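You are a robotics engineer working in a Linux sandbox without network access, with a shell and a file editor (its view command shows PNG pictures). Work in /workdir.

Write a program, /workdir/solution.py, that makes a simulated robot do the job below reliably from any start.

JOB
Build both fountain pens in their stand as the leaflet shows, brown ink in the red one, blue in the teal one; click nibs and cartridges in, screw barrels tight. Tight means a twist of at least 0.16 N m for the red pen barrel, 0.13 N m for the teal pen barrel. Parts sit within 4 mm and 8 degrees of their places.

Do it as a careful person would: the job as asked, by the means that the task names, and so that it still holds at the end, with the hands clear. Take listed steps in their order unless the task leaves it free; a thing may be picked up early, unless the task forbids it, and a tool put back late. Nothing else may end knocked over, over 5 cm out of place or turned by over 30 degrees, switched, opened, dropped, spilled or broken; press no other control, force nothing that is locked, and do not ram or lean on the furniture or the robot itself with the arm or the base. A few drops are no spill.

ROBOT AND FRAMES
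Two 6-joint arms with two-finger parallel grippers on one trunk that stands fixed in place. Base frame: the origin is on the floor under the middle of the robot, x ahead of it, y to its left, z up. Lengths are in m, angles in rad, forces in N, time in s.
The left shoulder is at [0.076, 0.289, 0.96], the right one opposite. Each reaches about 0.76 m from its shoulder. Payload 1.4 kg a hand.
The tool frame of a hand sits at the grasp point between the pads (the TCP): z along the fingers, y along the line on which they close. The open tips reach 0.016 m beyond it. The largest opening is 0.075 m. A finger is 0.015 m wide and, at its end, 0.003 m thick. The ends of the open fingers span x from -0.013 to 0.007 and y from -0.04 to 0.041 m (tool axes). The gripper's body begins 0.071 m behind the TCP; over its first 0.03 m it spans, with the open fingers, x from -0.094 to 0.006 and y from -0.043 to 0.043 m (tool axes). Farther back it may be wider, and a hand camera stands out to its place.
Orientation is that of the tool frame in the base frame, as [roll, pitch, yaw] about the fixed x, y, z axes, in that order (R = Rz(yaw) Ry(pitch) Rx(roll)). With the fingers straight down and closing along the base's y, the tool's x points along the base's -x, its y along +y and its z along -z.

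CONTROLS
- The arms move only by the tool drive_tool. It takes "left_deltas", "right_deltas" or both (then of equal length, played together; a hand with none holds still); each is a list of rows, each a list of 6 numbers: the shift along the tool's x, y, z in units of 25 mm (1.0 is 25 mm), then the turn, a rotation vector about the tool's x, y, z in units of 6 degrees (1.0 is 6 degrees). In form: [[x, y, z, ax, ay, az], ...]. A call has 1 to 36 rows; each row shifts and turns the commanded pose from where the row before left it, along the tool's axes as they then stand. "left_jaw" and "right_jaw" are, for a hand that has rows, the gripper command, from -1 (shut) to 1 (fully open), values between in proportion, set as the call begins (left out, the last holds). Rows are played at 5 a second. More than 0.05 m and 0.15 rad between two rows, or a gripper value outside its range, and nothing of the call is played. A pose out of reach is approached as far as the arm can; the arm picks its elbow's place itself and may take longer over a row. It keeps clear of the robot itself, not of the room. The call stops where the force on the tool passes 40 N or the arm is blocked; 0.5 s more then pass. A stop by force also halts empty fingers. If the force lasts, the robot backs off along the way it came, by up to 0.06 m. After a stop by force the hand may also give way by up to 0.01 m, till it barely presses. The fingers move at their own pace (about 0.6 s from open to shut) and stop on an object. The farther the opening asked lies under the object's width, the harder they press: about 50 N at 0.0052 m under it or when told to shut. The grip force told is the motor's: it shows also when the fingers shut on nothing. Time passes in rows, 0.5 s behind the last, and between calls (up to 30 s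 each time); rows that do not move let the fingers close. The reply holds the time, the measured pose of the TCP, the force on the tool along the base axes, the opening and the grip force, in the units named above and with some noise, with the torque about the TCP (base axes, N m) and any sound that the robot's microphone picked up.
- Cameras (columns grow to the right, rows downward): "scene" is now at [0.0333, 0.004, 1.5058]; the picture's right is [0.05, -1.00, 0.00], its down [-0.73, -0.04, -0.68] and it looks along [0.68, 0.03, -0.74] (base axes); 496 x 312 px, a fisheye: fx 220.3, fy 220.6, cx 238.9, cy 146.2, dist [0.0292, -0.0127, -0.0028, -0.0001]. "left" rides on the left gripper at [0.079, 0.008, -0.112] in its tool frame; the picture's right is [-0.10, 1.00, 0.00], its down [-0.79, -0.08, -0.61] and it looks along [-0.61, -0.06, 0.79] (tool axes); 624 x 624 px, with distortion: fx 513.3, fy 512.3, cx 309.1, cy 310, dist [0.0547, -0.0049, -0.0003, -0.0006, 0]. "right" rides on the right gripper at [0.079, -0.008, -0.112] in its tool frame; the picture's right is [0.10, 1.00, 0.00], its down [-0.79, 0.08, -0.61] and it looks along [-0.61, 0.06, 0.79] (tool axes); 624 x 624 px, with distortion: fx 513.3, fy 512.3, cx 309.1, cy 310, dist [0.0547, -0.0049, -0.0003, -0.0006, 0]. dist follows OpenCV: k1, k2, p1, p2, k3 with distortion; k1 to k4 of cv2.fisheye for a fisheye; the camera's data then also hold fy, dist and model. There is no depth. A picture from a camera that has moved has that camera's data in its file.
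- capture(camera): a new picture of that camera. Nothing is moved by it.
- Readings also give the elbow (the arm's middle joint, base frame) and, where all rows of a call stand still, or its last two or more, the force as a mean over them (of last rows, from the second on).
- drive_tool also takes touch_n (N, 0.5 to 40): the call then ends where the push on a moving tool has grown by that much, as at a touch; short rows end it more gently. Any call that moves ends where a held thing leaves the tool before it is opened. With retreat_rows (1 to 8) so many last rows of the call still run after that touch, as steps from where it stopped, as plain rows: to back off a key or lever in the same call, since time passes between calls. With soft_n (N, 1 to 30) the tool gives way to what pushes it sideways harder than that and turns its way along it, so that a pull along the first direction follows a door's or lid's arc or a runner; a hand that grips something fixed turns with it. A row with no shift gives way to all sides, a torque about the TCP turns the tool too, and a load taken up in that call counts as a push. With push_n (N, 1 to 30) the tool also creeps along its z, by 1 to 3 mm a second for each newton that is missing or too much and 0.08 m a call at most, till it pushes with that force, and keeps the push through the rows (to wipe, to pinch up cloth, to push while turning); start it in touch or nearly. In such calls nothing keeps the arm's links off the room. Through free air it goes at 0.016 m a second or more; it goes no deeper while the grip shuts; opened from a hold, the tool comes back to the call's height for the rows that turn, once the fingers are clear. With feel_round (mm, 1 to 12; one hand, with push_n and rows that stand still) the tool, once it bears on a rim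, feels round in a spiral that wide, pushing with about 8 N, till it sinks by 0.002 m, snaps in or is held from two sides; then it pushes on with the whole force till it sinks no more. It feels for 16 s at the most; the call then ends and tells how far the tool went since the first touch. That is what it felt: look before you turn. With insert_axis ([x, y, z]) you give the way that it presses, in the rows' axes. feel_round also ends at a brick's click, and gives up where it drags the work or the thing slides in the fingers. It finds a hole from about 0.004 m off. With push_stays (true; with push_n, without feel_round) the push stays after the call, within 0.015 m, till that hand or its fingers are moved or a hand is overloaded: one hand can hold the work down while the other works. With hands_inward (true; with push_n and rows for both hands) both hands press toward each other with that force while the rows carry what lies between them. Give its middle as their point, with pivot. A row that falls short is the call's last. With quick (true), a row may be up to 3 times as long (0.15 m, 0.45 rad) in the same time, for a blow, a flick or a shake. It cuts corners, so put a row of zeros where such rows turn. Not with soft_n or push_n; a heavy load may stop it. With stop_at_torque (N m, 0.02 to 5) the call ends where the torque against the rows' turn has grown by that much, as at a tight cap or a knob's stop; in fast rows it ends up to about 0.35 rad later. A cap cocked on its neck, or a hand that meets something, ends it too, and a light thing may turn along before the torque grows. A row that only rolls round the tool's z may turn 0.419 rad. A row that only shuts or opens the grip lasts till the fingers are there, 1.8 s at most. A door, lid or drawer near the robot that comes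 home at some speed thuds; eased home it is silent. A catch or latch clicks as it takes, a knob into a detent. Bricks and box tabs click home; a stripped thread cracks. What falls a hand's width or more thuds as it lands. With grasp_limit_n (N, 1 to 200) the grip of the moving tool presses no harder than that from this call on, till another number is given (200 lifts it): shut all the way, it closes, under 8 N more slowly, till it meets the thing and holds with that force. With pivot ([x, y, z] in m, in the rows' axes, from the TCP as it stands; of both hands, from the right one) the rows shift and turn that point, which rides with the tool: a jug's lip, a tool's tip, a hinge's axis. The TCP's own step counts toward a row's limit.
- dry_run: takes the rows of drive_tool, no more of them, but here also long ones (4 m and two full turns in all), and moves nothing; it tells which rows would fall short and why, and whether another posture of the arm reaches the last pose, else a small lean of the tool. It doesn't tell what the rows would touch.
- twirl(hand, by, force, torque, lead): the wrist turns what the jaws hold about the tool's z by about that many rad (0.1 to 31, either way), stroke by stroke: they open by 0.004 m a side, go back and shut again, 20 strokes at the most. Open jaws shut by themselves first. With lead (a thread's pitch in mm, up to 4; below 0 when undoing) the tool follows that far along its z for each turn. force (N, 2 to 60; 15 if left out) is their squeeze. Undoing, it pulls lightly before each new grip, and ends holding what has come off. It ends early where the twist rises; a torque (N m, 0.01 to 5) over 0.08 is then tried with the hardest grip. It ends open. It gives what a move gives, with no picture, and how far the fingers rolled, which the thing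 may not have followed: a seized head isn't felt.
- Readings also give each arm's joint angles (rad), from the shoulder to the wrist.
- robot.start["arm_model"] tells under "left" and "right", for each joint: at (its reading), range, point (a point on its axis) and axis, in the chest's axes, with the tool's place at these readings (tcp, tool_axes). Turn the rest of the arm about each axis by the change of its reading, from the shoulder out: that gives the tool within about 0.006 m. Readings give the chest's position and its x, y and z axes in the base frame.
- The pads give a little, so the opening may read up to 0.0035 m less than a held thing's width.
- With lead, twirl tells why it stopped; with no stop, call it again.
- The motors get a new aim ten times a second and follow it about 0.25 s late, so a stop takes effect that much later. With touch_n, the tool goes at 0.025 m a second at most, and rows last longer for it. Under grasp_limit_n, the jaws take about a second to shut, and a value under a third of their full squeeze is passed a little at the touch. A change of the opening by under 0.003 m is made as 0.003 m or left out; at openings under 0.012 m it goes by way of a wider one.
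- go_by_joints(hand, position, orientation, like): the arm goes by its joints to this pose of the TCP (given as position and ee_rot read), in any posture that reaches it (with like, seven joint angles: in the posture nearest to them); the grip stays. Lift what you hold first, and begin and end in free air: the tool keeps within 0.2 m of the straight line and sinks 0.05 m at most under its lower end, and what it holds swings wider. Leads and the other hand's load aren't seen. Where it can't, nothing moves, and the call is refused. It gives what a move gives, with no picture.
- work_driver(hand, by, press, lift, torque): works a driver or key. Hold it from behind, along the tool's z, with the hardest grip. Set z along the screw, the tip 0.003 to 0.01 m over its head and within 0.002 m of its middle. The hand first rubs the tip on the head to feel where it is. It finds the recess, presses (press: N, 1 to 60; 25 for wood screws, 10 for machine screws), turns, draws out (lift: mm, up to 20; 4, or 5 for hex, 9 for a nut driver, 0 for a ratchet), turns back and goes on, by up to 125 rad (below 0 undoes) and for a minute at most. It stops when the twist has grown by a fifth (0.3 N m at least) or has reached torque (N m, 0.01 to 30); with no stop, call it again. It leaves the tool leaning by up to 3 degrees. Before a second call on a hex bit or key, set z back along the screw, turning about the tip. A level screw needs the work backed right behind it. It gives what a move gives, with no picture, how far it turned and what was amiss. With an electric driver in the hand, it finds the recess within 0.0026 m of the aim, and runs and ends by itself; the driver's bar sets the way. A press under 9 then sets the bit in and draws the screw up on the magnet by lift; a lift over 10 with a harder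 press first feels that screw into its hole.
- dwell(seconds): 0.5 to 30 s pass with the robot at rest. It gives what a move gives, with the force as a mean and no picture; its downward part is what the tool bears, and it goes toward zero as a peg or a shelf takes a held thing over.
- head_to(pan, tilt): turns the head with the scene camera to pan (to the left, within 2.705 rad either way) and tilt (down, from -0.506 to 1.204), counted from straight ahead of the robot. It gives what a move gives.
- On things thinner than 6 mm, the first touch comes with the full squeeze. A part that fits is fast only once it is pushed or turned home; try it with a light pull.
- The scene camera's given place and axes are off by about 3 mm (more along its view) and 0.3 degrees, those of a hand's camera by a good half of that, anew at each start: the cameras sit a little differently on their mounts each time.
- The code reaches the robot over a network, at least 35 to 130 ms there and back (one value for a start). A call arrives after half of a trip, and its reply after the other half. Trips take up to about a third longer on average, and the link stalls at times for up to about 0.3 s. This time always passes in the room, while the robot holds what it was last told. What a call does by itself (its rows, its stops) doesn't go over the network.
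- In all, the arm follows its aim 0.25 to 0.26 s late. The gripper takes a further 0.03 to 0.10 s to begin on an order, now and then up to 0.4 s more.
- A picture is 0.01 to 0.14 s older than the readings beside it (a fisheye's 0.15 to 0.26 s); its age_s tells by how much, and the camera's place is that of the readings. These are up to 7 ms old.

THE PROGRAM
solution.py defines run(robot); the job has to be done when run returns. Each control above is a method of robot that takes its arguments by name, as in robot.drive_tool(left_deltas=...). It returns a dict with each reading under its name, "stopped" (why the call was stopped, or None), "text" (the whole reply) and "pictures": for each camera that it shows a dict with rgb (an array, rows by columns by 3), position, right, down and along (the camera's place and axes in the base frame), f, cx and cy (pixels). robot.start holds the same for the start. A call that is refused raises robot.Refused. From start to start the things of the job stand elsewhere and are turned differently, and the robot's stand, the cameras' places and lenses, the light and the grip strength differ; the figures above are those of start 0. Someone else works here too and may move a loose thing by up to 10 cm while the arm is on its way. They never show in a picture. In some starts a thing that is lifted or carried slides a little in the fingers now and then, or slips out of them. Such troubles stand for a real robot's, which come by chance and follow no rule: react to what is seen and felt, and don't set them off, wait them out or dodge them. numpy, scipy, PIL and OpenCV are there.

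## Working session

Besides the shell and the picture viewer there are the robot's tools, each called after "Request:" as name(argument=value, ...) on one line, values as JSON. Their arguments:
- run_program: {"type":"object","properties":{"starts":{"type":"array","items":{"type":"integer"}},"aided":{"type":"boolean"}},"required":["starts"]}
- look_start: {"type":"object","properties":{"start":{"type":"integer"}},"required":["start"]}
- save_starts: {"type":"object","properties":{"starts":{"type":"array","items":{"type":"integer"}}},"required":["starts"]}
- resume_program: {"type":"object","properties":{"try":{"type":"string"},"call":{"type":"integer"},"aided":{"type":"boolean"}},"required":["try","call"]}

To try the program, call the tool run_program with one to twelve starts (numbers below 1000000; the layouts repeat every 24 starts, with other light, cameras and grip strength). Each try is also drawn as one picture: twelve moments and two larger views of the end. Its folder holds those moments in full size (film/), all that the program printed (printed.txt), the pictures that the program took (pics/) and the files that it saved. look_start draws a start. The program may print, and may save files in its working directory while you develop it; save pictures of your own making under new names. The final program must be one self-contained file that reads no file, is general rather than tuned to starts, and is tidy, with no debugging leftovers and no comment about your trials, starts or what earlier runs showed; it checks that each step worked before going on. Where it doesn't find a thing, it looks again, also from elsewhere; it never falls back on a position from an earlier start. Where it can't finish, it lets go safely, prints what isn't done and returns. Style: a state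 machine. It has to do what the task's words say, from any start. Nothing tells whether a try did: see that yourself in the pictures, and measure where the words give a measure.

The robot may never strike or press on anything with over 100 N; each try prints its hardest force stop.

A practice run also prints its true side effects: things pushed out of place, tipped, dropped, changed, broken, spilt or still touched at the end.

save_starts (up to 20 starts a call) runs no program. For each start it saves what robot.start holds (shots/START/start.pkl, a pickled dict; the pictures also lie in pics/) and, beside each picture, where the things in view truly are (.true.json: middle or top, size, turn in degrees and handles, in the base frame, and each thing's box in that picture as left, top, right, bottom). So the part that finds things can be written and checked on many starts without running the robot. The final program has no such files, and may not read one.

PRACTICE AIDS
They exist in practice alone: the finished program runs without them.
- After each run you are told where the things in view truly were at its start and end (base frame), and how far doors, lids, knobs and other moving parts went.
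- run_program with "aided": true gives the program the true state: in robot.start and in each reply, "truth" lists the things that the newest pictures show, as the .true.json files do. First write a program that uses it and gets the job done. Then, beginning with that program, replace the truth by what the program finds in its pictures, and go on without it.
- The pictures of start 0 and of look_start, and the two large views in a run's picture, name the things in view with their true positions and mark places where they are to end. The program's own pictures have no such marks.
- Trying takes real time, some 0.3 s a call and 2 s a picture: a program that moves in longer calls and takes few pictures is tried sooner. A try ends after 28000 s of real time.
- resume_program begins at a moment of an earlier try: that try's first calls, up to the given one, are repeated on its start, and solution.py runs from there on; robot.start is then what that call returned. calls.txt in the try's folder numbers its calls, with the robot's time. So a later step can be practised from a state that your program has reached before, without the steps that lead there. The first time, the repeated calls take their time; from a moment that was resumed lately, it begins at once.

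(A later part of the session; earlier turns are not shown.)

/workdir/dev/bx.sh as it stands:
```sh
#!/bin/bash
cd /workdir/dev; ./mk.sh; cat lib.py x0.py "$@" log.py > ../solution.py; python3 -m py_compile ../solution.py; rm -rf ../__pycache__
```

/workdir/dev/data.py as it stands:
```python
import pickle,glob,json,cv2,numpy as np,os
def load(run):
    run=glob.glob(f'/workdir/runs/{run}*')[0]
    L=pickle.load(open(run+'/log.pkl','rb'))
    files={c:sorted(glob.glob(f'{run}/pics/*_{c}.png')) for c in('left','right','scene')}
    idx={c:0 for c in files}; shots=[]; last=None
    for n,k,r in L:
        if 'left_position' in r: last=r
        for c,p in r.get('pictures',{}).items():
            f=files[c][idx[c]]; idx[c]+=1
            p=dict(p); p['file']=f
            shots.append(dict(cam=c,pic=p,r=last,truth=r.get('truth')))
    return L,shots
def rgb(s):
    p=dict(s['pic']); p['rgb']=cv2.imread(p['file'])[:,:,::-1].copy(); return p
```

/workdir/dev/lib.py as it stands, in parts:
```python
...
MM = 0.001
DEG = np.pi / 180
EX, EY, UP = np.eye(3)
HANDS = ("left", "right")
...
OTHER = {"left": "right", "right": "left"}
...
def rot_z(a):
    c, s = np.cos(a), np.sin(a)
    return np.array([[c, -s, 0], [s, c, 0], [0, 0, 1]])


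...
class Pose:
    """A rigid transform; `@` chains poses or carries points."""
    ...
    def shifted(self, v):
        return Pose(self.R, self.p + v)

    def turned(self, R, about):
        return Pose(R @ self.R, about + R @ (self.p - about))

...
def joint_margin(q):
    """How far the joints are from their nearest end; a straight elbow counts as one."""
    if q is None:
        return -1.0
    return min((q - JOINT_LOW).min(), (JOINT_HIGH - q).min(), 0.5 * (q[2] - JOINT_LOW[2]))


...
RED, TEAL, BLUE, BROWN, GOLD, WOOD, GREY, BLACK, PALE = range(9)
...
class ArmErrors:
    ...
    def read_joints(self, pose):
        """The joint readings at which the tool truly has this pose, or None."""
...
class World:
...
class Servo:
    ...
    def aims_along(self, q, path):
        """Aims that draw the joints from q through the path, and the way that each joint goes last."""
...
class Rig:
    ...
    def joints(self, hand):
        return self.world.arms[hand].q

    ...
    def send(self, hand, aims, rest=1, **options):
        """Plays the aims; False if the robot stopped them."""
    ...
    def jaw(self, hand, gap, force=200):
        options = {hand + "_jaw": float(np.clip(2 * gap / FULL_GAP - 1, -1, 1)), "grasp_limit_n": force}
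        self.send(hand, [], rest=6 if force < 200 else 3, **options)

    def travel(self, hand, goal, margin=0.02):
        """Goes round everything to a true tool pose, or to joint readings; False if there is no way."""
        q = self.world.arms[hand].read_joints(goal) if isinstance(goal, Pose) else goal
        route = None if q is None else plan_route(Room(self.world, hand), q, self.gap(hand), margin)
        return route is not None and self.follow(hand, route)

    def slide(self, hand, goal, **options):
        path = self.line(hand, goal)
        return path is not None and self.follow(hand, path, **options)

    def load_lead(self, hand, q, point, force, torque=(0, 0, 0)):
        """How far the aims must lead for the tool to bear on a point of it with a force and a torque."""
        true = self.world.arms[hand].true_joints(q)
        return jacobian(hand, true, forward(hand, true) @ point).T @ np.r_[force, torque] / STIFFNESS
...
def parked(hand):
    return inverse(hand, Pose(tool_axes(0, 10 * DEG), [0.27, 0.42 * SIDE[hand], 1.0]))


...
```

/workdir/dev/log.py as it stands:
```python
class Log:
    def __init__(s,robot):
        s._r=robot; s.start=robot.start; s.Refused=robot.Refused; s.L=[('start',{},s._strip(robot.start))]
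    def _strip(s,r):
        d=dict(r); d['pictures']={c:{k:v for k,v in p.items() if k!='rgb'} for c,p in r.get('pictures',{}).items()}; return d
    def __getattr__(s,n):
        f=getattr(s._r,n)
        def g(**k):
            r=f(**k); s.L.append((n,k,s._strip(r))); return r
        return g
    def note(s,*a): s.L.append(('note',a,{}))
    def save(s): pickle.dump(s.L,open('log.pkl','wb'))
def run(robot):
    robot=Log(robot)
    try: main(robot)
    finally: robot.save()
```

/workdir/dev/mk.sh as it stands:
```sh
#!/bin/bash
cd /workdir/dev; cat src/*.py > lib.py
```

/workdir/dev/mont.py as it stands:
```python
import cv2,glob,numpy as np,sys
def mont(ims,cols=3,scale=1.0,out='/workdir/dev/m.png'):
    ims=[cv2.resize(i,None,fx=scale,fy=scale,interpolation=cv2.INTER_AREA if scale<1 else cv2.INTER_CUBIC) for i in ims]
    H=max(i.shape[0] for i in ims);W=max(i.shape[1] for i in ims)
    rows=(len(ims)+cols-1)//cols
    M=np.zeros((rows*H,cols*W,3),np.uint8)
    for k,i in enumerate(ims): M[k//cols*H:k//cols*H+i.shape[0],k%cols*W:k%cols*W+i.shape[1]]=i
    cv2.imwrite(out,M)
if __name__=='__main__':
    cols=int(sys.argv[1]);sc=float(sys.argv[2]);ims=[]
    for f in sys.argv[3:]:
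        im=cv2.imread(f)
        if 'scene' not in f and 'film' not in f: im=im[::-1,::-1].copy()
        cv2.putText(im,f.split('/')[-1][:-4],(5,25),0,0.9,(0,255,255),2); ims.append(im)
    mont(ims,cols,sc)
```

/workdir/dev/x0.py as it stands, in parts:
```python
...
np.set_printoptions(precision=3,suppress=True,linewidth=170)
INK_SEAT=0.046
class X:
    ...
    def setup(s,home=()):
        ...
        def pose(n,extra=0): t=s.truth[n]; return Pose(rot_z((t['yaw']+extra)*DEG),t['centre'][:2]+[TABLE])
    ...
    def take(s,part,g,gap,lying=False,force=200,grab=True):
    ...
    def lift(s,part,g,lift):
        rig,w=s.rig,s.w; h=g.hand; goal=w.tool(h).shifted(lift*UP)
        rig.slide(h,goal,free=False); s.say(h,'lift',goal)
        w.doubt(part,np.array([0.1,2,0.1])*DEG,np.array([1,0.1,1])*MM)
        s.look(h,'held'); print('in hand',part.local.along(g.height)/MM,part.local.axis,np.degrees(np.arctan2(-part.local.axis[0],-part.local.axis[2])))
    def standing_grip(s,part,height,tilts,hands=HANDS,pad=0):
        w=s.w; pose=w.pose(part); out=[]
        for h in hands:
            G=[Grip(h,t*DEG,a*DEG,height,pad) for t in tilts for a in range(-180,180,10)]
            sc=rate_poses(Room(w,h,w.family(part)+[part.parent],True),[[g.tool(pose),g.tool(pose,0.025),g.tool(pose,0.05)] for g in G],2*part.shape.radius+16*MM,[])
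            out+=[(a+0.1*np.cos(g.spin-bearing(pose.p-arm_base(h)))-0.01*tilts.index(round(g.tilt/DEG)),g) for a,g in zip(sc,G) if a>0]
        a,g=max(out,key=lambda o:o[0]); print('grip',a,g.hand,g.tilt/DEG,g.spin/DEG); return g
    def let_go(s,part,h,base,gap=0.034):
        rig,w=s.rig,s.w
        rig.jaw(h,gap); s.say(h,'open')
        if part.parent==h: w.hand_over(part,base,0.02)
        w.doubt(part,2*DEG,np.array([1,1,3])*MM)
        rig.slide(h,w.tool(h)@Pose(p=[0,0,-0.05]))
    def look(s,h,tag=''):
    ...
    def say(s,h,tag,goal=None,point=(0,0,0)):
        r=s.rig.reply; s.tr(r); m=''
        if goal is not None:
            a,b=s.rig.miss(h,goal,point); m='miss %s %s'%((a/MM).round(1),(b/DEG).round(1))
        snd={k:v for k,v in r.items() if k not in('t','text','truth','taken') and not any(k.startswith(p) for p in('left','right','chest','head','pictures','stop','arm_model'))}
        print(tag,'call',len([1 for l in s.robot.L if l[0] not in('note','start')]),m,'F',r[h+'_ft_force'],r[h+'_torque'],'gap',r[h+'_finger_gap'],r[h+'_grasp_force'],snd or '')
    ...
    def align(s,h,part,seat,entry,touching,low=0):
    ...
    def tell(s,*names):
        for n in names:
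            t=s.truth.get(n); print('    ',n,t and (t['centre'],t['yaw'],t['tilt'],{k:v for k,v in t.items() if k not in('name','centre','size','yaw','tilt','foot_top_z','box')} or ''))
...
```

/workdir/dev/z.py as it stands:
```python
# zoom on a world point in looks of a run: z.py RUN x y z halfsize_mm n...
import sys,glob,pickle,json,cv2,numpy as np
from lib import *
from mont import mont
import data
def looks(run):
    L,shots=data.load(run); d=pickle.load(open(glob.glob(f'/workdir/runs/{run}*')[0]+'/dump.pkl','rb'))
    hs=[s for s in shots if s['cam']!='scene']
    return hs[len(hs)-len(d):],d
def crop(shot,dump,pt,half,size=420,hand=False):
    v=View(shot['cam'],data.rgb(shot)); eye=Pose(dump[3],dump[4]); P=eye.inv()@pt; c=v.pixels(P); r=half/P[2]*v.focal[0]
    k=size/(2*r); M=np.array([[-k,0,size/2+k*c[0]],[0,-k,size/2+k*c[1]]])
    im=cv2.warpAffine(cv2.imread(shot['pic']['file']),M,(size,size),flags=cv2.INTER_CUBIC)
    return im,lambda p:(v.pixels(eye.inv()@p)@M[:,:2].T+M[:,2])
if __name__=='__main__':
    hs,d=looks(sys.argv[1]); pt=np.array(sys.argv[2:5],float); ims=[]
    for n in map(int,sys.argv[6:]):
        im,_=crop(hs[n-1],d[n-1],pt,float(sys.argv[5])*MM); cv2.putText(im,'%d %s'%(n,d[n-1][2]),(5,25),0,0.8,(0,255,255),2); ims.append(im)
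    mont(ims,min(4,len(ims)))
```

```bash
cd /workdir; cut -c1-200 runs/012_start21/printed.txt
```

```text
nib 1 0.58839166 [0.336 0.082 0.748] 10.0
grip 1.199959192207218 left 14.999999999999998 -29.999999999999996
True
far call 8 miss [11.3  7.9 -1.6] [ 0.9 -0.9  0.4] F [-6.6, 5.7, -0.9] [0.0, 0.12, -0.1] gap 0.0416 0.0 
 look 1 left far d [-1.4  7.2 -5.2] [-0.86  2.64  2.29] stand:0.96 nib0:0.58 cap1:0.95 barrel1:0.98 cap0:1.00
 look 2 left near d [1.5 0.4 1. ] [-0.17 -0.11  0.11] stand:0.88 nib0:0.74 cap1:0.93 cap0:1.00
near call 12 miss [ 2.7  3.2 -1.9] [ 0.8 -0.1 -0.3] F [-0.3, -0.1, 2.1] [-0.06, 0.17, 0.05] gap 0.0316 0.0 
True
 look 3 left at d [ 0.3 -0.9  0.5] [ 0.16 -0.2  -0.2 ] stand:0.97 nib0:0.68 cap1:0.95 cap0:1.00
at call 16 miss [ 0.4  1.3 -1.3] [-0.   0.8 -0. ] F [-6.1, 3.6, 0.8] [0.1, 0.04, 0.07] gap 0.0316 0.0 
True
at call 21 miss [-0.6  0.3  0.5] [-0.1  0.7  0.1] F [-0.9, -0.2, -2.0] [-0.01, -0.1, 0.06] gap 0.0316 0.0 
shut call 22 miss [-0.1 -0.2  0.4] [-0.2  0.5 -0. ] F [-3.8, 1.8, -0.7] [-0.03, -0.12, 0.04] gap 0.0146 49.9 
 look 4 left shut d [-0.2 -0.4 -0.9] [0.08 0.03 0.05] stand:0.97 cap1:0.93 nib0:0.17 cap0:0.88
press 3 call 24 miss [ 0.2 -0.3  5.4] [-0.7  0.1 -0.1] F [-1.7, -0.3, 5.3] [0.08, 0.07, 0.01] gap 0.0146 50.5 
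     red nib section ([0.451, 0.06, 0.8], 162.0, 1, '')
press 7 call 25 miss [ 0.5 -0.3  5.8] [-0.7  0.  -0.1] F [0.2, -1.1, 10.2] [0.04, 0.07, 0.05] gap 0.0146 50.2 
     red nib section ([0.451, 0.06, 0.8], 162.0, 0, '')
press 11 call 26 miss [ 1.  -0.1  7.1] [-0.7 -0.1  0.2] F [2.2, -2.0, 13.6] [0.05, 0.06, 0.1] gap 0.0146 50.3 
     red nib section ([0.45, 0.06, 0.8], 162.0, 0, '')
press 15 call 27 miss [ 1.5 -0.1  7.8] [-0.6 -0.3  0.2] F [1.5, -2.9, 17.3] [0.05, 0.08, 0.08] gap 0.0146 50.1 
     red nib section ([0.45, 0.06, 0.8], 162.0, 0, '')
press 19 call 28 miss [ 1.9 -0.3  9.4] [-0.7 -0.3  0.3] F [-1.2, -0.1, 21.7] [-0.06, 0.07, 0.04] gap 0.0146 49.8 
     red nib section ([0.45, 0.06, 0.8], 162.0, 0, '')
press 23 call 29 miss [ 4.3 -1.3 11.2] [-0.8 -0.8  0.3] F [0.1, -1.3, 24.8] [-0.07, 0.05, 0.04] gap 0.0146 50.0 
     red nib section ([0.45, 0.06, 0.8], 162.0, 0, '')
press 27 call 30 miss [ 5.  -1.8 14.3] [-1.  -1.1  0.3] F [0.9, -0.6, 27.0] [-0.12, 0.1, 0.08] gap 0.0146 50.0 
     red nib section ([0.45, 0.06, 0.8], 162.0, 0, '')
press 31 call 31 miss [ 6.9 -2.5 17.2] [-1.2 -1.6  0.3] F [-0.9, -0.6, 29.5] [-0.11, 0.01, 0.07] gap 0.0146 50.2 
     red nib section ([0.45, 0.06, 0.799], 162.0, 0, '')
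press 15 call 32 miss [ 1.4 -0.2  8.2] [-0.7 -0.2  0.3] F [-0.9, 0.0, 17.3] [-0.04, 0.04, 0.06] gap 0.0146 50.9 
     red nib section ([0.451, 0.06, 0.8], 162.0, 0, '')
press 0 call 33 miss [0.8 2.  3. ] [-0.3  0.3  0.2] F [7.7, -4.2, -0.1] [0.09, -0.07, -0.06] gap 0.0146 50.0 
     red nib section ([0.45, 0.059, 0.8], 162.0, 0, '')
 look 5 left pressed d [ 0.9  1.3 -0.4] [ 0.2  -0.05 -0.05] stand:0.95 cap1:0.95 nib0:0.67 cap0:0.79
     red nib section ([0.45, 0.059, 0.8], 162.0, 0, '')
pull 4 call 35 miss [0.2 0.8 1.6] [-0.2  0.   0.1] F [-1.1, 1.5, -2.4] [0.04, -0.14, -0.07] gap 0.0146 50.4 
     red nib section ([0.45, 0.059, 0.802], 162.0, 0, '')
     red desk pen cap ([0.45, 0.059, 0.78], -13.0, 0, '')
pull 8 call 36 miss [-0.7 -0.4 -2.3] [-0.3 -0.2  0. ] F [-1.8, 0.0, -3.4] [0.04, -0.13, 0.07] gap 0.0146 49.6 
     red nib section ([0.451, 0.06, 0.806], 162.0, 0, '')
     red desk pen cap ([0.451, 0.06, 0.784], -13.0, 0, '')
pull 12 call 37 miss [-0.7  0.2 -4.7] [-0.1 -0.2 -0.5] F [2.4, -0.4, -3.7] [0.02, -0.11, -0.05] gap 0.0146 49.7 
     red nib section ([0.451, 0.059, 0.808], 162.0, 0, '')
     red desk pen cap ([0.45, 0.059, 0.786], -12.0, 0, '')
 look 6 left pulled d [-0.3 -0.7 -0.5] [-0.06  0.02 -0.02] stand:0.96 cap1:0.95 nib0:0.20 cap0:0.59
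     red nib section ([0.451, 0.059, 0.808], 162.0, 0, '')
     red desk pen cap ([0.45, 0.059, 0.786], -12.0, 0, '')
press 0 call 39 miss [1.1 1.9 0.3] [-0.1  0.2 -0.3] F [9.2, -3.3, -0.8] [0.05, 0.06, 0.0] gap 0.0146 49.8 
     red nib section ([0.45, 0.059, 0.804], 162.0, 0, '')
press 8 call 40 miss [2.3 1.1 7.2] [-0.4  0.1  0.2] F [-1.9, 1.3, 8.9] [-0.02, 0.08, 0.06] gap 0.0146 50.3 
     red nib section ([0.45, 0.059, 0.8], 162.0, 0, '')
press 0 call 41 miss [1.2 1.8 3.4] [-0.1  0.4  0.1] F [4.6, -0.2, -1.0] [-0.05, -0.04, -0.04] gap 0.0146 49.7 
     red nib section ([0.45, 0.059, 0.8], 162.0, 0, '')
open call 42  F [6.0, -3.3, -0.4] [0.09, -0.12, -0.05] gap 0.0336 0.0 
 look 7 left after d [-0.7 -0.1 -0.9] [-0.06  0.19 -0.09] stand:0.96 nib0:0.74 cap1:0.94 barrel1:0.97 cap0:1.00
[ 0.234  1.095 17.7  ] [-0.012 -0.038  0.999]
     red nib section ([0.451, 0.059, 0.8], 162.0, 0, '')
     red desk pen cap ([0.451, 0.059, 0.778], -13.0, 0, '')
grip 0.6709034240424647 right 25.0 20.0
True
far call 47 miss [ 3.7 -5.5  1.5] [-0.2 -1.2  0.2] F [1.5, -1.4, 3.4] [-0.01, 0.13, 0.1] gap 0.0336 0.2 
 look 8 right far d [2.7 3.9 9.7] [-1.69 -4.18 -0.34] holderR:0.90 stand:1.00 cap1:0.57 ink3:0.85 barrel1:0.67
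 look 9 right near d [ 1.2  2.2 -3.2] [-0.12 -0.03  0.33] holderR:0.75 cap1:0.52 stand:0.98 ink3:0.77
near call 51 miss [ 0.9 -4.7  2.9] [ 0.1 -0.1  0.8] F [-5.1, 0.0, 0.9] [-0.06, 0.12, -0.11] gap 0.0244 0.0 
True
 look 10 right at d [ 1.6 -0.3 -0.9] [ 0.25 -0.03 -0.06] holderR:0.69 cap1:0.64 ink3:0.95 stand:1.00
at call 56 miss [-0.9  1.   0.4] [-0.3 -0.3  0.3] F [-5.2, -2.0, 0.9] [0.07, 0.11, -0.01] gap 0.0244 0.0 
True
at call 58 miss [-0.2  0.3  0.4] [-0.2 -0.5  0. ] F [0.6, -0.8, -5.0] [0.06, -0.12, -0.06] gap 0.0244 0.0 
shut call 59 miss [-0.3 -0.6  0. ] [-0.2 -0.5 -0.1] F [0.1, -1.3, -0.2] [0.08, -0.06, 0.01] gap 0.0056 50.3 
lift call 60 miss [-1.6 -0.6 -2.5] [-0.2  0.4 -0. ] F [0.1, -0.7, -3.4] [0.1, -0.06, -0.01] gap 0.0056 49.9 
 look 11 right held d [ 0.2  0.2 -0.3] [ 0.03 -0.08 -0.04] holderR:0.67 barrel1:0.72 cap1:0.48 stand:1.00 ink3:0.48
in hand [ 0.489 -0.001 13.759] [-0.417  0.    -0.909] 24.647043117601665
best spin 40 1.098916314590673
True
over call 62 miss [-6.4 -0.  -6. ] [-0.7  0.7  0.3] F [-9.4, -7.9, -1.7] [0.1, -0.03, 0.08] gap 0.0056 49.9 
 look 12 right over d [ 1.7  0.5 -9.8] [-0.5  -0.05 -0.18] barrel0:0.87 nib0:0.73 stand:0.93 ink3:0.46 holderL:1.00 ink2:1.00 cap0:0.90
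 look 13 left side d [-1.1  0.6 -2.9] [-0.23  0.76 -0.16] stand:0.99 cap1:0.55 nib0:0.57 barrel1:1.00 holderR:0.81 ink3:0.74 cap0:1.00
slid call 67 miss [-0.1  0.3  0.6] [ 0.2 -0.6 -0. ] F [7.8, 5.2, 0.9] [-0.03, 0.08, 0.07] gap 0.0056 49.9 
 look 14 right al d [-0.2  0.1 -1.8] [-0.2  -0.    0.03] stand:0.94 nib0:0.56 barrel0:0.69 holderL:1.00 ink2:1.00 ink3:0.35 cap0:1.00
 look 15 left al d [ 0.5 -0.1 -0. ] [-0.08 -0.02  0.01] stand:0.99 cap1:0.66 barrel1:1.00 nib0:0.62 holderR:0.81 cap0:1.00 ink3:0.25
True
settled call 70 miss [-0.2  0.2  1.9] [ 0.2 -0.6 -0. ] F [6.5, 4.3, -0.1] [0.0, 0.13, 0.04] gap 0.0056 50.3 
slid call 71 miss [-0.2  1.5  2. ] [ 0.3 -0.4  0.2] F [9.7, 7.8, 0.9] [-0.01, 0.12, 0.13] gap 0.0056 49.7 
 look 16 right al d [ 0.4 -0.3  0.3] [-0.09 -0.1   0.03] stand:0.95 nib0:0.16 barrel0:0.80 holderL:1.00 ink2:1.00 cap0:0.48 ink3:0.27
 look 17 left al d [-0.  -0.2 -0.2] [-0.05  0.04  0.01] stand:1.00 cap1:0.56 nib0:0.35 barrel1:1.00 holderR:0.75 cap0:0.84 ink3:0.93
True
settled call 74 miss [-0.4  0.3  1.3] [-0.2 -0.1  0. ] F [8.3, 4.1, -0.2] [-0.1, -0.01, 0.04] gap 0.0056 49.9 
in hand [-10.348   0.039  -8.852] [-0.403  0.002 -0.915] [1.058 1.088 0.617]
down 14 call 75 miss [-1.9 -0.8 -1.6] [-0.2  0.4  0.1] F [2.7, 1.2, 4.6] [-0.06, 0.09, 0.11] gap 0.0056 50.2 
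     brown ink cartridge ([0.453, 0.06, 0.848], 19.0, 1, '')
down 11 call 76 miss [-1.8 -2.5 -4.2] [-0.5  0.4 -0.1] F [2.8, 0.6, 4.8] [-0.14, -0.02, 0.05] gap 0.0056 50.3 
     brown ink cartridge ([0.454, 0.06, 0.848], 19.0, 1, '')
down 8 call 77 miss [-4.6 -2.1 -5.2] [-0.6  0.9  0.2] F [3.1, 1.9, 6.5] [-0.01, 0.02, 0.06] gap 0.0056 49.9 
     brown ink cartridge ([0.455, 0.062, 0.846], 19.0, 1, '')
down 5 call 78 miss [-3.8 -3.7 -6.9] [-0.9  0.9 -0.4] F [2.7, 1.3, 8.2] [-0.06, -0.04, -0.1] gap 0.0056 50.0 
     brown ink cartridge ([0.456, 0.062, 0.844], 20.0, 1, '')
down 2 call 79 miss [-4.4 -3.7 -9.8] [-0.8  1.1 -0. ] F [0.9, -0.4, 7.4] [-0.01, 0.0, 0.09] gap 0.0056 50.5 
     brown ink cartridge ([0.456, 0.062, 0.844], 19.0, 1, '')
down 0 call 80 miss [ -3.8  -5.  -11.2] [-1.2  0.9 -0.1] F [5.0, 3.6, 11.8] [-0.11, -0.07, 0.04] gap 0.0056 50.4 
     brown ink cartridge ([0.456, 0.063, 0.844], 19.0, 1, '')
 look 18 left in d [ 0.  -0.1  0.1] [-0.02 -0.01 -0.04] stand:0.96 barrel1:1.00 cap1:0.65 holderR:0.79 nib0:0.11 cap0:0.16 ink3:0.53
     brown ink cartridge ([0.456, 0.063, 0.844], 19.0, 1, '')
press 3 call 82 miss [ -5.2  -3.9 -10.3] [-0.9  1.3 -0.4] F [2.5, 2.8, 12.5] [0.04, -0.03, -0.08] gap 0.0056 49.7 
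     brown ink cartridge ([0.456, 0.063, 0.844], 20.0, 1, '')
press 7 call 83 miss [-4.6 -3.  -8.9] [-0.8  1.3 -0.5] F [3.0, 2.3, 15.0] [0.09, -0.07, -0.03] gap 0.0056 49.9 
     brown ink cartridge ([0.456, 0.063, 0.842], 20.0, 1, '')
press 11 call 84 miss [-4.2 -2.4 -7.9] [-0.6  1.2 -0.4] F [1.1, 0.1, 18.5] [0.12, -0.16, 0.02] gap 0.0056 50.0 
     brown ink cartridge ([0.456, 0.063, 0.842], 20.0, 1, '')
press 15 call 85 miss [-3.1 -1.  -6.4] [-0.3  1.  -0.4] F [-0.3, -1.0, 21.5] [0.2, -0.28, -0.02] gap 0.0056 49.8 
     brown ink cartridge ([0.455, 0.063, 0.842], 20.0, 1, '')
press 19 call 86 miss [-1.2  1.3 -0.8] [ 0.3  0.5 -0.6] F [0.3, -1.5, 23.8] [0.16, -0.29, -0.06] gap 0.006 50.3 {'heard': 'snap'}
     brown ink cartridge ([0.455, 0.062, 0.839], 20.0, 1, '')
press 23 call 87 miss [0.9 3.3 4.7] [ 0.8 -0.1 -0.6] F [1.9, 0.6, 27.0] [0.21, -0.37, -0.08] gap 0.006 50.6 
     brown ink cartridge ([0.455, 0.062, 0.839], 20.0, 1, '')
The right arm was stopped: stopped in row 3 (right hand): the arm was blocked; the commanded pose is now the measured one
press 27 call 88 miss [-4.4 -3.3 -6.5] [-0.8  1.2 -0.4] F [-0.7, -0.3, 4.7] [-0.02, -0.06, -0.04] gap 0.006 50.1 
     brown ink cartridge ([0.455, 0.062, 0.839], 20.0, 1, '')
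The right arm was stopped: stopped in row 7 (right hand): the arm was blocked; the commanded pose is now the measured one
press 31 call 89 miss [-3.8 -2.7 -6.2] [-1.1  1.5 -0.5] F [-2.6, -1.5, 4.4] [0.02, -0.02, -0.01] gap 0.006 49.5 
     brown ink cartridge ([0.454, 0.062, 0.839], 21.0, 1, '')
press 15 call 90 miss [-1.8  1.2 -2.2] [-0.1  1.1 -0.6] F [-2.8, -2.5, 23.1] [0.15, -0.23, -0.05] gap 0.006 50.1 
     brown ink cartridge ([0.454, 0.062, 0.839], 21.0, 1, '')
press 0 call 91 miss [-1.8 -2.3 -7.5] [-0.6  0.5 -0. ] F [-8.2, -8.2, -1.2] [0.1, -0.13, 0.09] gap 0.006 49.9 
     brown ink cartridge ([0.453, 0.061, 0.839], 20.0, 2, '')
 look 19 left pressed d [ 0.2 -0.1  0.2] [-0.06 -0.01  0.03] stand:0.97 barrel1:1.00 cap1:0.62 holderR:0.71 nib0:0.14 cap0:0.44
     brown ink cartridge ([0.453, 0.061, 0.839], 20.0, 2, '')
open call 93  F [-5.4, -6.1, -0.9] [0.0, -0.11, 0.11] gap 0.0338 0.0 
 look 20 right after d [ 1.2  0.7 -2.1] [-0.01 -0.2  -0.03] stand:1.00 nib0:0.74 ink3:0.73 ink2:1.00 cap0:0.95 holderL:0.93
 look 21 left after d [ 0.  -0.  -0.1] [-0.01  0.01 -0.  ] stand:0.99 barrel1:1.00 cap1:0.59 holderR:0.71 nib0:0.67 ink3:0.58 cap0:1.00
[-0.205  0.333 51.696] [ 0.002 -0.008  1.   ]
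     brown ink cartridge ([0.451, 0.059, 0.839], 20.0, 1, '')
     red nib section ([0.451, 0.059, 0.8], 164.0, 0, '')
```

```bash
cd /workdir/dev; export OMP_NUM_THREADS=1
python3 - <<'E'
import pickle,glob
for f in sorted(glob.glob('/workdir/runs/*/log.pkl')):
    L=pickle.load(open(f,'rb')); print(f,[(i,r['heard']) for i,(n,k,r) in enumerate(L) if 'heard' in r])
E
python3 z.py 012 0.451 0.059 0.818 32 3 4 5 6 7 13 18 21
```

```text
/workdir/runs/006_start21/log.pkl []
/workdir/runs/007_start21/log.pkl []
/workdir/runs/008_start21/log.pkl []
/workdir/runs/009_start21/log.pkl []
/workdir/runs/010_start21/log.pkl []
/workdir/runs/011_start21/log.pkl []
/workdir/runs/012_start21/log.pkl [(86, 'snap')]
```

View /workdir/dev/m.png

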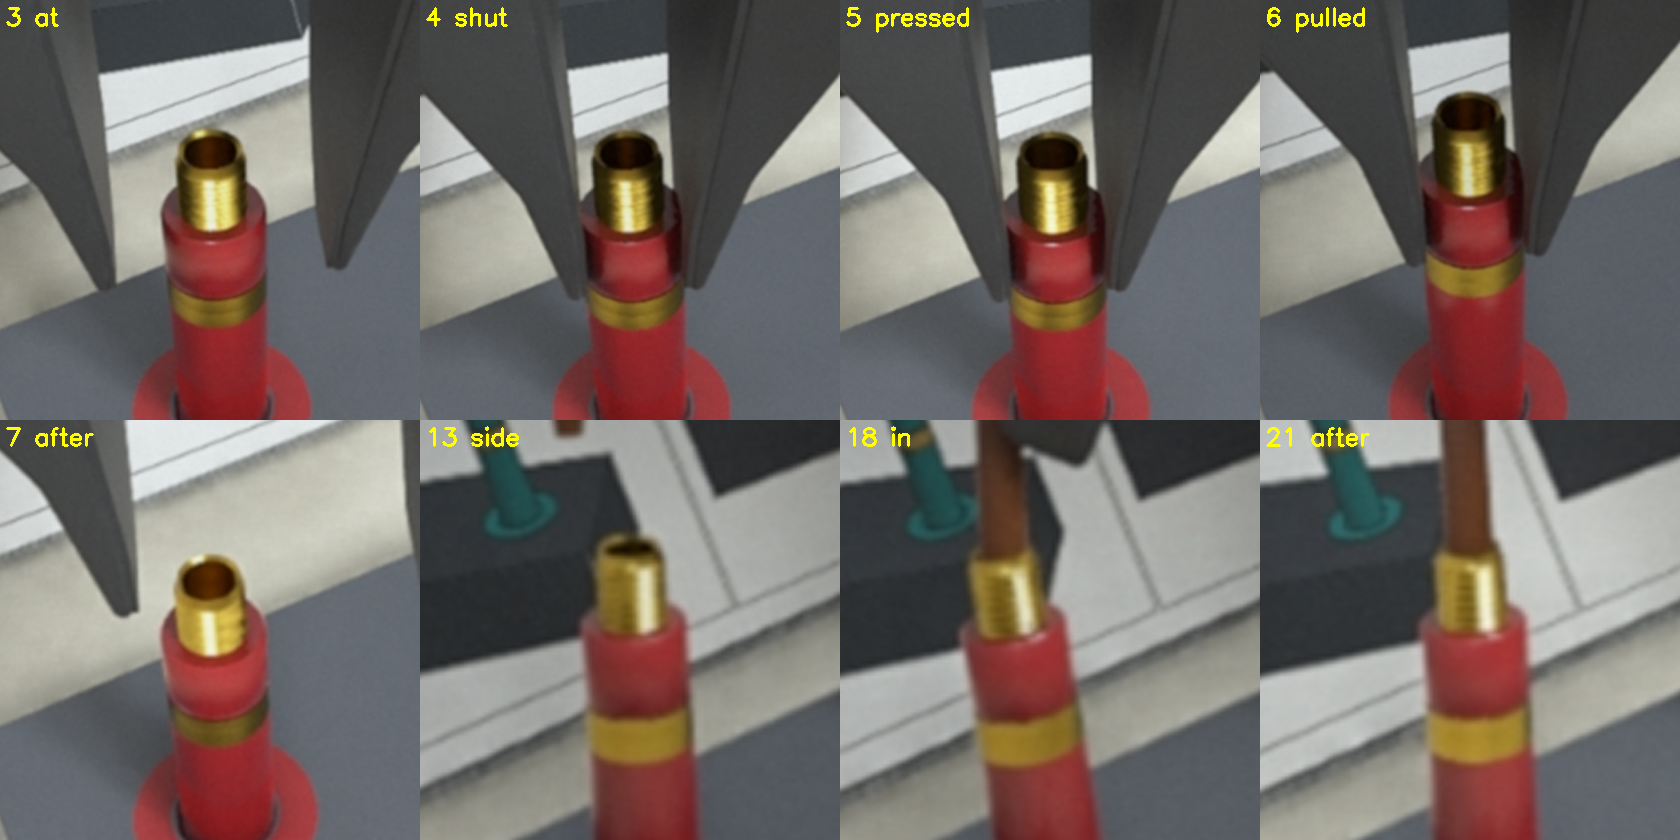

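```bash
cd /workdir/dev; export OMP_NUM_THREADS=1
sed -i 's/^INK_SEAT=0.046/INK_SEAT=0.051/; s/\[0,0,21.5\*MM\]),.ink/[0,0,21*MM]),'"'"'ink/; s/(.3 if k==.cap. else 2)/.3/' x0.py; grep -n "INK_SEAT\|pivot=0.02" x0.py
cat > x4.py <<'E'
def main(robot):
    x=X(robot); x.setup([('cap',RED),('cap',TEAL),('nib',RED),('ink',BROWN)]); rig,w=x.rig,x.w
    nib,cap,ink,bar=x.P['nib',RED],x.P['cap',RED],x.P['ink',BROWN],x.P['barrel',RED]; name='red pen barrel'
    g=x.standing_grip(bar,42*MM,(0,5,10),['left'],0); h=g.hand
    x.take(bar,g,0.032); x.lift(bar,g,0.03)
    at=x.align(h,bar,lambda:w.pose(nib)@Pose(p=[0,0,52*MM]),37*MM,[cap,nib,ink,x.stand],low=0)
    for up in(30,22,14,11,8,5):
        rig.slide(h,at(up*MM),free=False); x.say(h,'down %d'%up,at(up*MM),bar.local.p); x.tell(name)
    x.look(OTHER[h],'in'); x.tell(name,'red nib section','red desk pen cap')
    sv,arm=rig.servos[h],w.arms[h]; base=w.pose(x.stand)@np.array([.045,0,0])
    def turn(T0,a0,a1,F,dz=0):
        path=[arm.read_joints(T0.turned(rot_z(-a*DEG),base).shifted(dz*UP)) for a in np.linspace(a0,a1,int(abs(a1-a0)/7)+2)[1:]]
        if any(q is None or joint_margin(q)<0.03 for q in path): return False
        aims=sv.aims_along(rig.joints(h),path)[0][-len(path):]
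        return rig.send(h,[a+rig.load_lead(h,q,np.zeros(3),-F*UP) for a,q in zip(aims,path)],rest=2)
    T0=at(8*MM); a=0
    for k in range(4):
        while turn(T0,a,a+25,5):
            a+=25; x.say(h,'turn %d'%a,T0.turned(rot_z(-a*DEG),base)); print('     lead',np.degrees(sv.aim-rig.joints(h)).round(2)); x.tell(name,'red nib section','red desk pen cap')
            if a>=100: break
        x.look(OTHER[h],'turned')
        if k==3: break
        rig.jaw(h,0.03); x.tell(name)
        turn(T0,a,-75,0); a=-75; x.say(h,'back',T0.turned(rot_z(-a*DEG),base))
        rig.jaw(h,0,200)
    x.let_go(bar,h,nib); x.look(OTHER[h],'after'); x.tell(name,'red nib section')
    for a in HANDS: rig.travel(a,parked(a))
E
./bx.sh x4.py; tail -1 ../runs/012_start21/calls.txt
```

```text
3:INK_SEAT=0.051
27:            par,p={'cap':(s.stand,[SOCKET_X[pen],0,8*MM]),'nib':(s.P['cap',pen],[0,0,21*MM]),'ink':(s.P['nib',pen],[0,0,INK_SEAT]),'barrel':(s.P['nib',pen],[0,0,56*MM])}[k]
28:            w.put(s.P[k,c],par,Pose(p=p),[.5*DEG,.5*DEG,0],[.3*MM,.3*MM,.3*MM],pivot=0.02)
357 527.8 s drive_tool
```

Request:
resume_program(try="012_start21", call=357, aided=true)

```text
start 21: the program ran to its end; ended at 699 s after 89 calls; force stops 0; side effects: none; picture: runs/013_start21/film.png
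truly, at the start (base frame, m): pen stand middle [0.444, 0.015, 0.756], turned -98.0 degrees; teal desk pen cap middle [0.442, -0.204, 0.794], turned -2.0 degrees; red nib section middle [0.424, -0.118, 0.748], turned 139.0 degrees; brown ink cartridge middle [0.392, -0.203, 0.793], turned -2.0 degrees; red pen barrel middle [0.523, 0.227, 0.823], turned -2.0 degrees; blue ink cartridge middle [0.423, 0.231, 0.793], turned -2.0 degrees; teal pen barrel middle [0.492, -0.206, 0.823], turned -2.0 degrees; pen part holder middle [0.417, -0.203, 0.772], turned -2.0 degrees; pen part holder middle [0.448, 0.23, 0.772], turned -2.0 degrees; pen leaflet middle [0.647, -0.041, 0.873], turned -96.0 degrees
truly, at the end (base frame, m): pen stand middle [0.444, 0.015, 0.756], turned -98.0 degrees; red desk pen cap middle [0.451, 0.059, 0.778], turned 162.0 degrees; teal desk pen cap middle [0.438, -0.03, 0.778], turned 21.0 degrees; red nib section middle [0.451, 0.059, 0.8], turned -23.0 degrees; brown ink cartridge middle [0.451, 0.059, 0.839], turned -167.0 degrees; red pen barrel middle [0.451, 0.059, 0.859], turned 79.0 degrees; teal pen barrel middle [0.492, -0.206, 0.823], turned -2.0 degrees; pen part holder middle [0.448, 0.23, 0.772], turned -2.0 degrees; pen leaflet middle [0.647, -0.041, 0.873], turned -96.0 degrees; pen part holder middle [0.417, -0.204, 0.772], turned -2.0 degrees
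], 14.0, 2, '')
     red desk pen cap ([0.45, 0.06, 0.778], -161.0, 2, '')
turn -25 call 79 miss [-4.5 -0.4 -0.6] [ 0.8  0.9 -0.3] F [8.8, -5.2, 4.8] [0.07, 0.08, 0.12] gap 0.0144 50.0 
     lead [ 0.91  0.53 -0.67  0.6  -0.52 -0.3 ]
     red pen barrel ([0.45, 0.063, 0.859], -154.0, 2, '')
     red nib section ([0.45, 0.061, 0.8], 5.0, 2, '')
     red desk pen cap ([0.45, 0.06, 0.778], -170.0, 2, '')
turn 0 call 80 miss [-4.4  1.4 -1. ] [ 1.4  0.9 -0.3] F [7.6, -5.6, 4.9] [0.07, 0.05, 0.12] gap 0.0142 50.0 
     lead [ 0.89  0.69 -0.88  1.01 -0.18 -0.39]
     red pen barrel ([0.45, 0.064, 0.859], -179.0, 3, '')
     red nib section ([0.45, 0.061, 0.8], -2.0, 3, '')
     red desk pen cap ([0.45, 0.06, 0.778], -177.0, 3, '')
turn 25 call 81 miss [-3.2  2.7 -0.8] [ 1.7  0.5 -0. ] F [6.1, -3.9, 5.1] [-0.04, -0.1, 0.08] gap 0.0142 50.3 
     lead [ 0.85  0.59 -0.74  2.92  0.17 -0.29]
     red pen barrel ([0.451, 0.064, 0.859], 156.0, 3, '')
     red nib section ([0.451, 0.061, 0.8], -7.0, 3, '')
     red desk pen cap ([0.451, 0.06, 0.778], 178.0, 3, '')
turn 50 call 82 miss [-1.5  3.8 -1. ] [1.7 0.3 0.1] F [-1.0, -0.1, -0.8] [-0.07, -0.12, 0.11] gap 0.0142 50.7 
     lead [ 0.65  0.66 -2.79  2.75  0.12 -0.33]
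     red pen barrel ([0.452, 0.065, 0.859], 131.0, 3, '')
     red nib section ([0.451, 0.061, 0.8], -12.0, 3, '')
     red desk pen cap ([0.451, 0.06, 0.778], 173.0, 3, '')
turn 75 call 83 miss [-0.9  3.5  0.9] [1.5 0.  0.2] F [-4.3, 2.0, 4.8] [0.02, 0.03, 0.07] gap 0.0142 50.1 
     lead [ 0.63  3.79 -2.63  2.46  0.01 -0.11]
     red pen barrel ([0.453, 0.064, 0.859], 105.0, 3, '')
     red nib section ([0.452, 0.061, 0.8], -17.0, 3, '')
     red desk pen cap ([0.451, 0.06, 0.778], 169.0, 3, '')
turn 100 call 84 miss [-0.2  1.4  1.1] [ 0.8 -0.1  0.3] F [-9.0, 4.0, 3.8] [-0.18, 0.06, 0.06] gap 0.0142 49.9 
     lead [ 0.06  3.66 -2.45  1.81  2.01  0.09]
     red pen barrel ([0.455, 0.064, 0.859], 80.0, 4, '')
     red nib section ([0.453, 0.061, 0.8], -22.0, 4, '')
     red desk pen cap ([0.452, 0.06, 0.778], 164.0, 4, '')
 look 15 right turned d [-0.3  0.2  0.2] [-0.01  0.01 -0.01] stand:1.00 holderL:0.79 barrel0:0.74 nib0:0.47 cap0:0.63 ink2:1.00
open call 86  F [-3.4, 1.8, 0.5] [-0.12, -0.01, 0.08] gap 0.0342 0.0 
 look 16 right after d [-0.1  0.1 -0.2] [ 0.03  0.01 -0.02] barrel0:0.98 stand:1.00 holderL:0.81 nib0:0.56 cap0:0.79 ink2:1.00
     red pen barrel ([0.451, 0.059, 0.859], 79.0, 0, '')
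     red nib section ([0.451, 0.059, 0.8], -23.0, 0, '')
```

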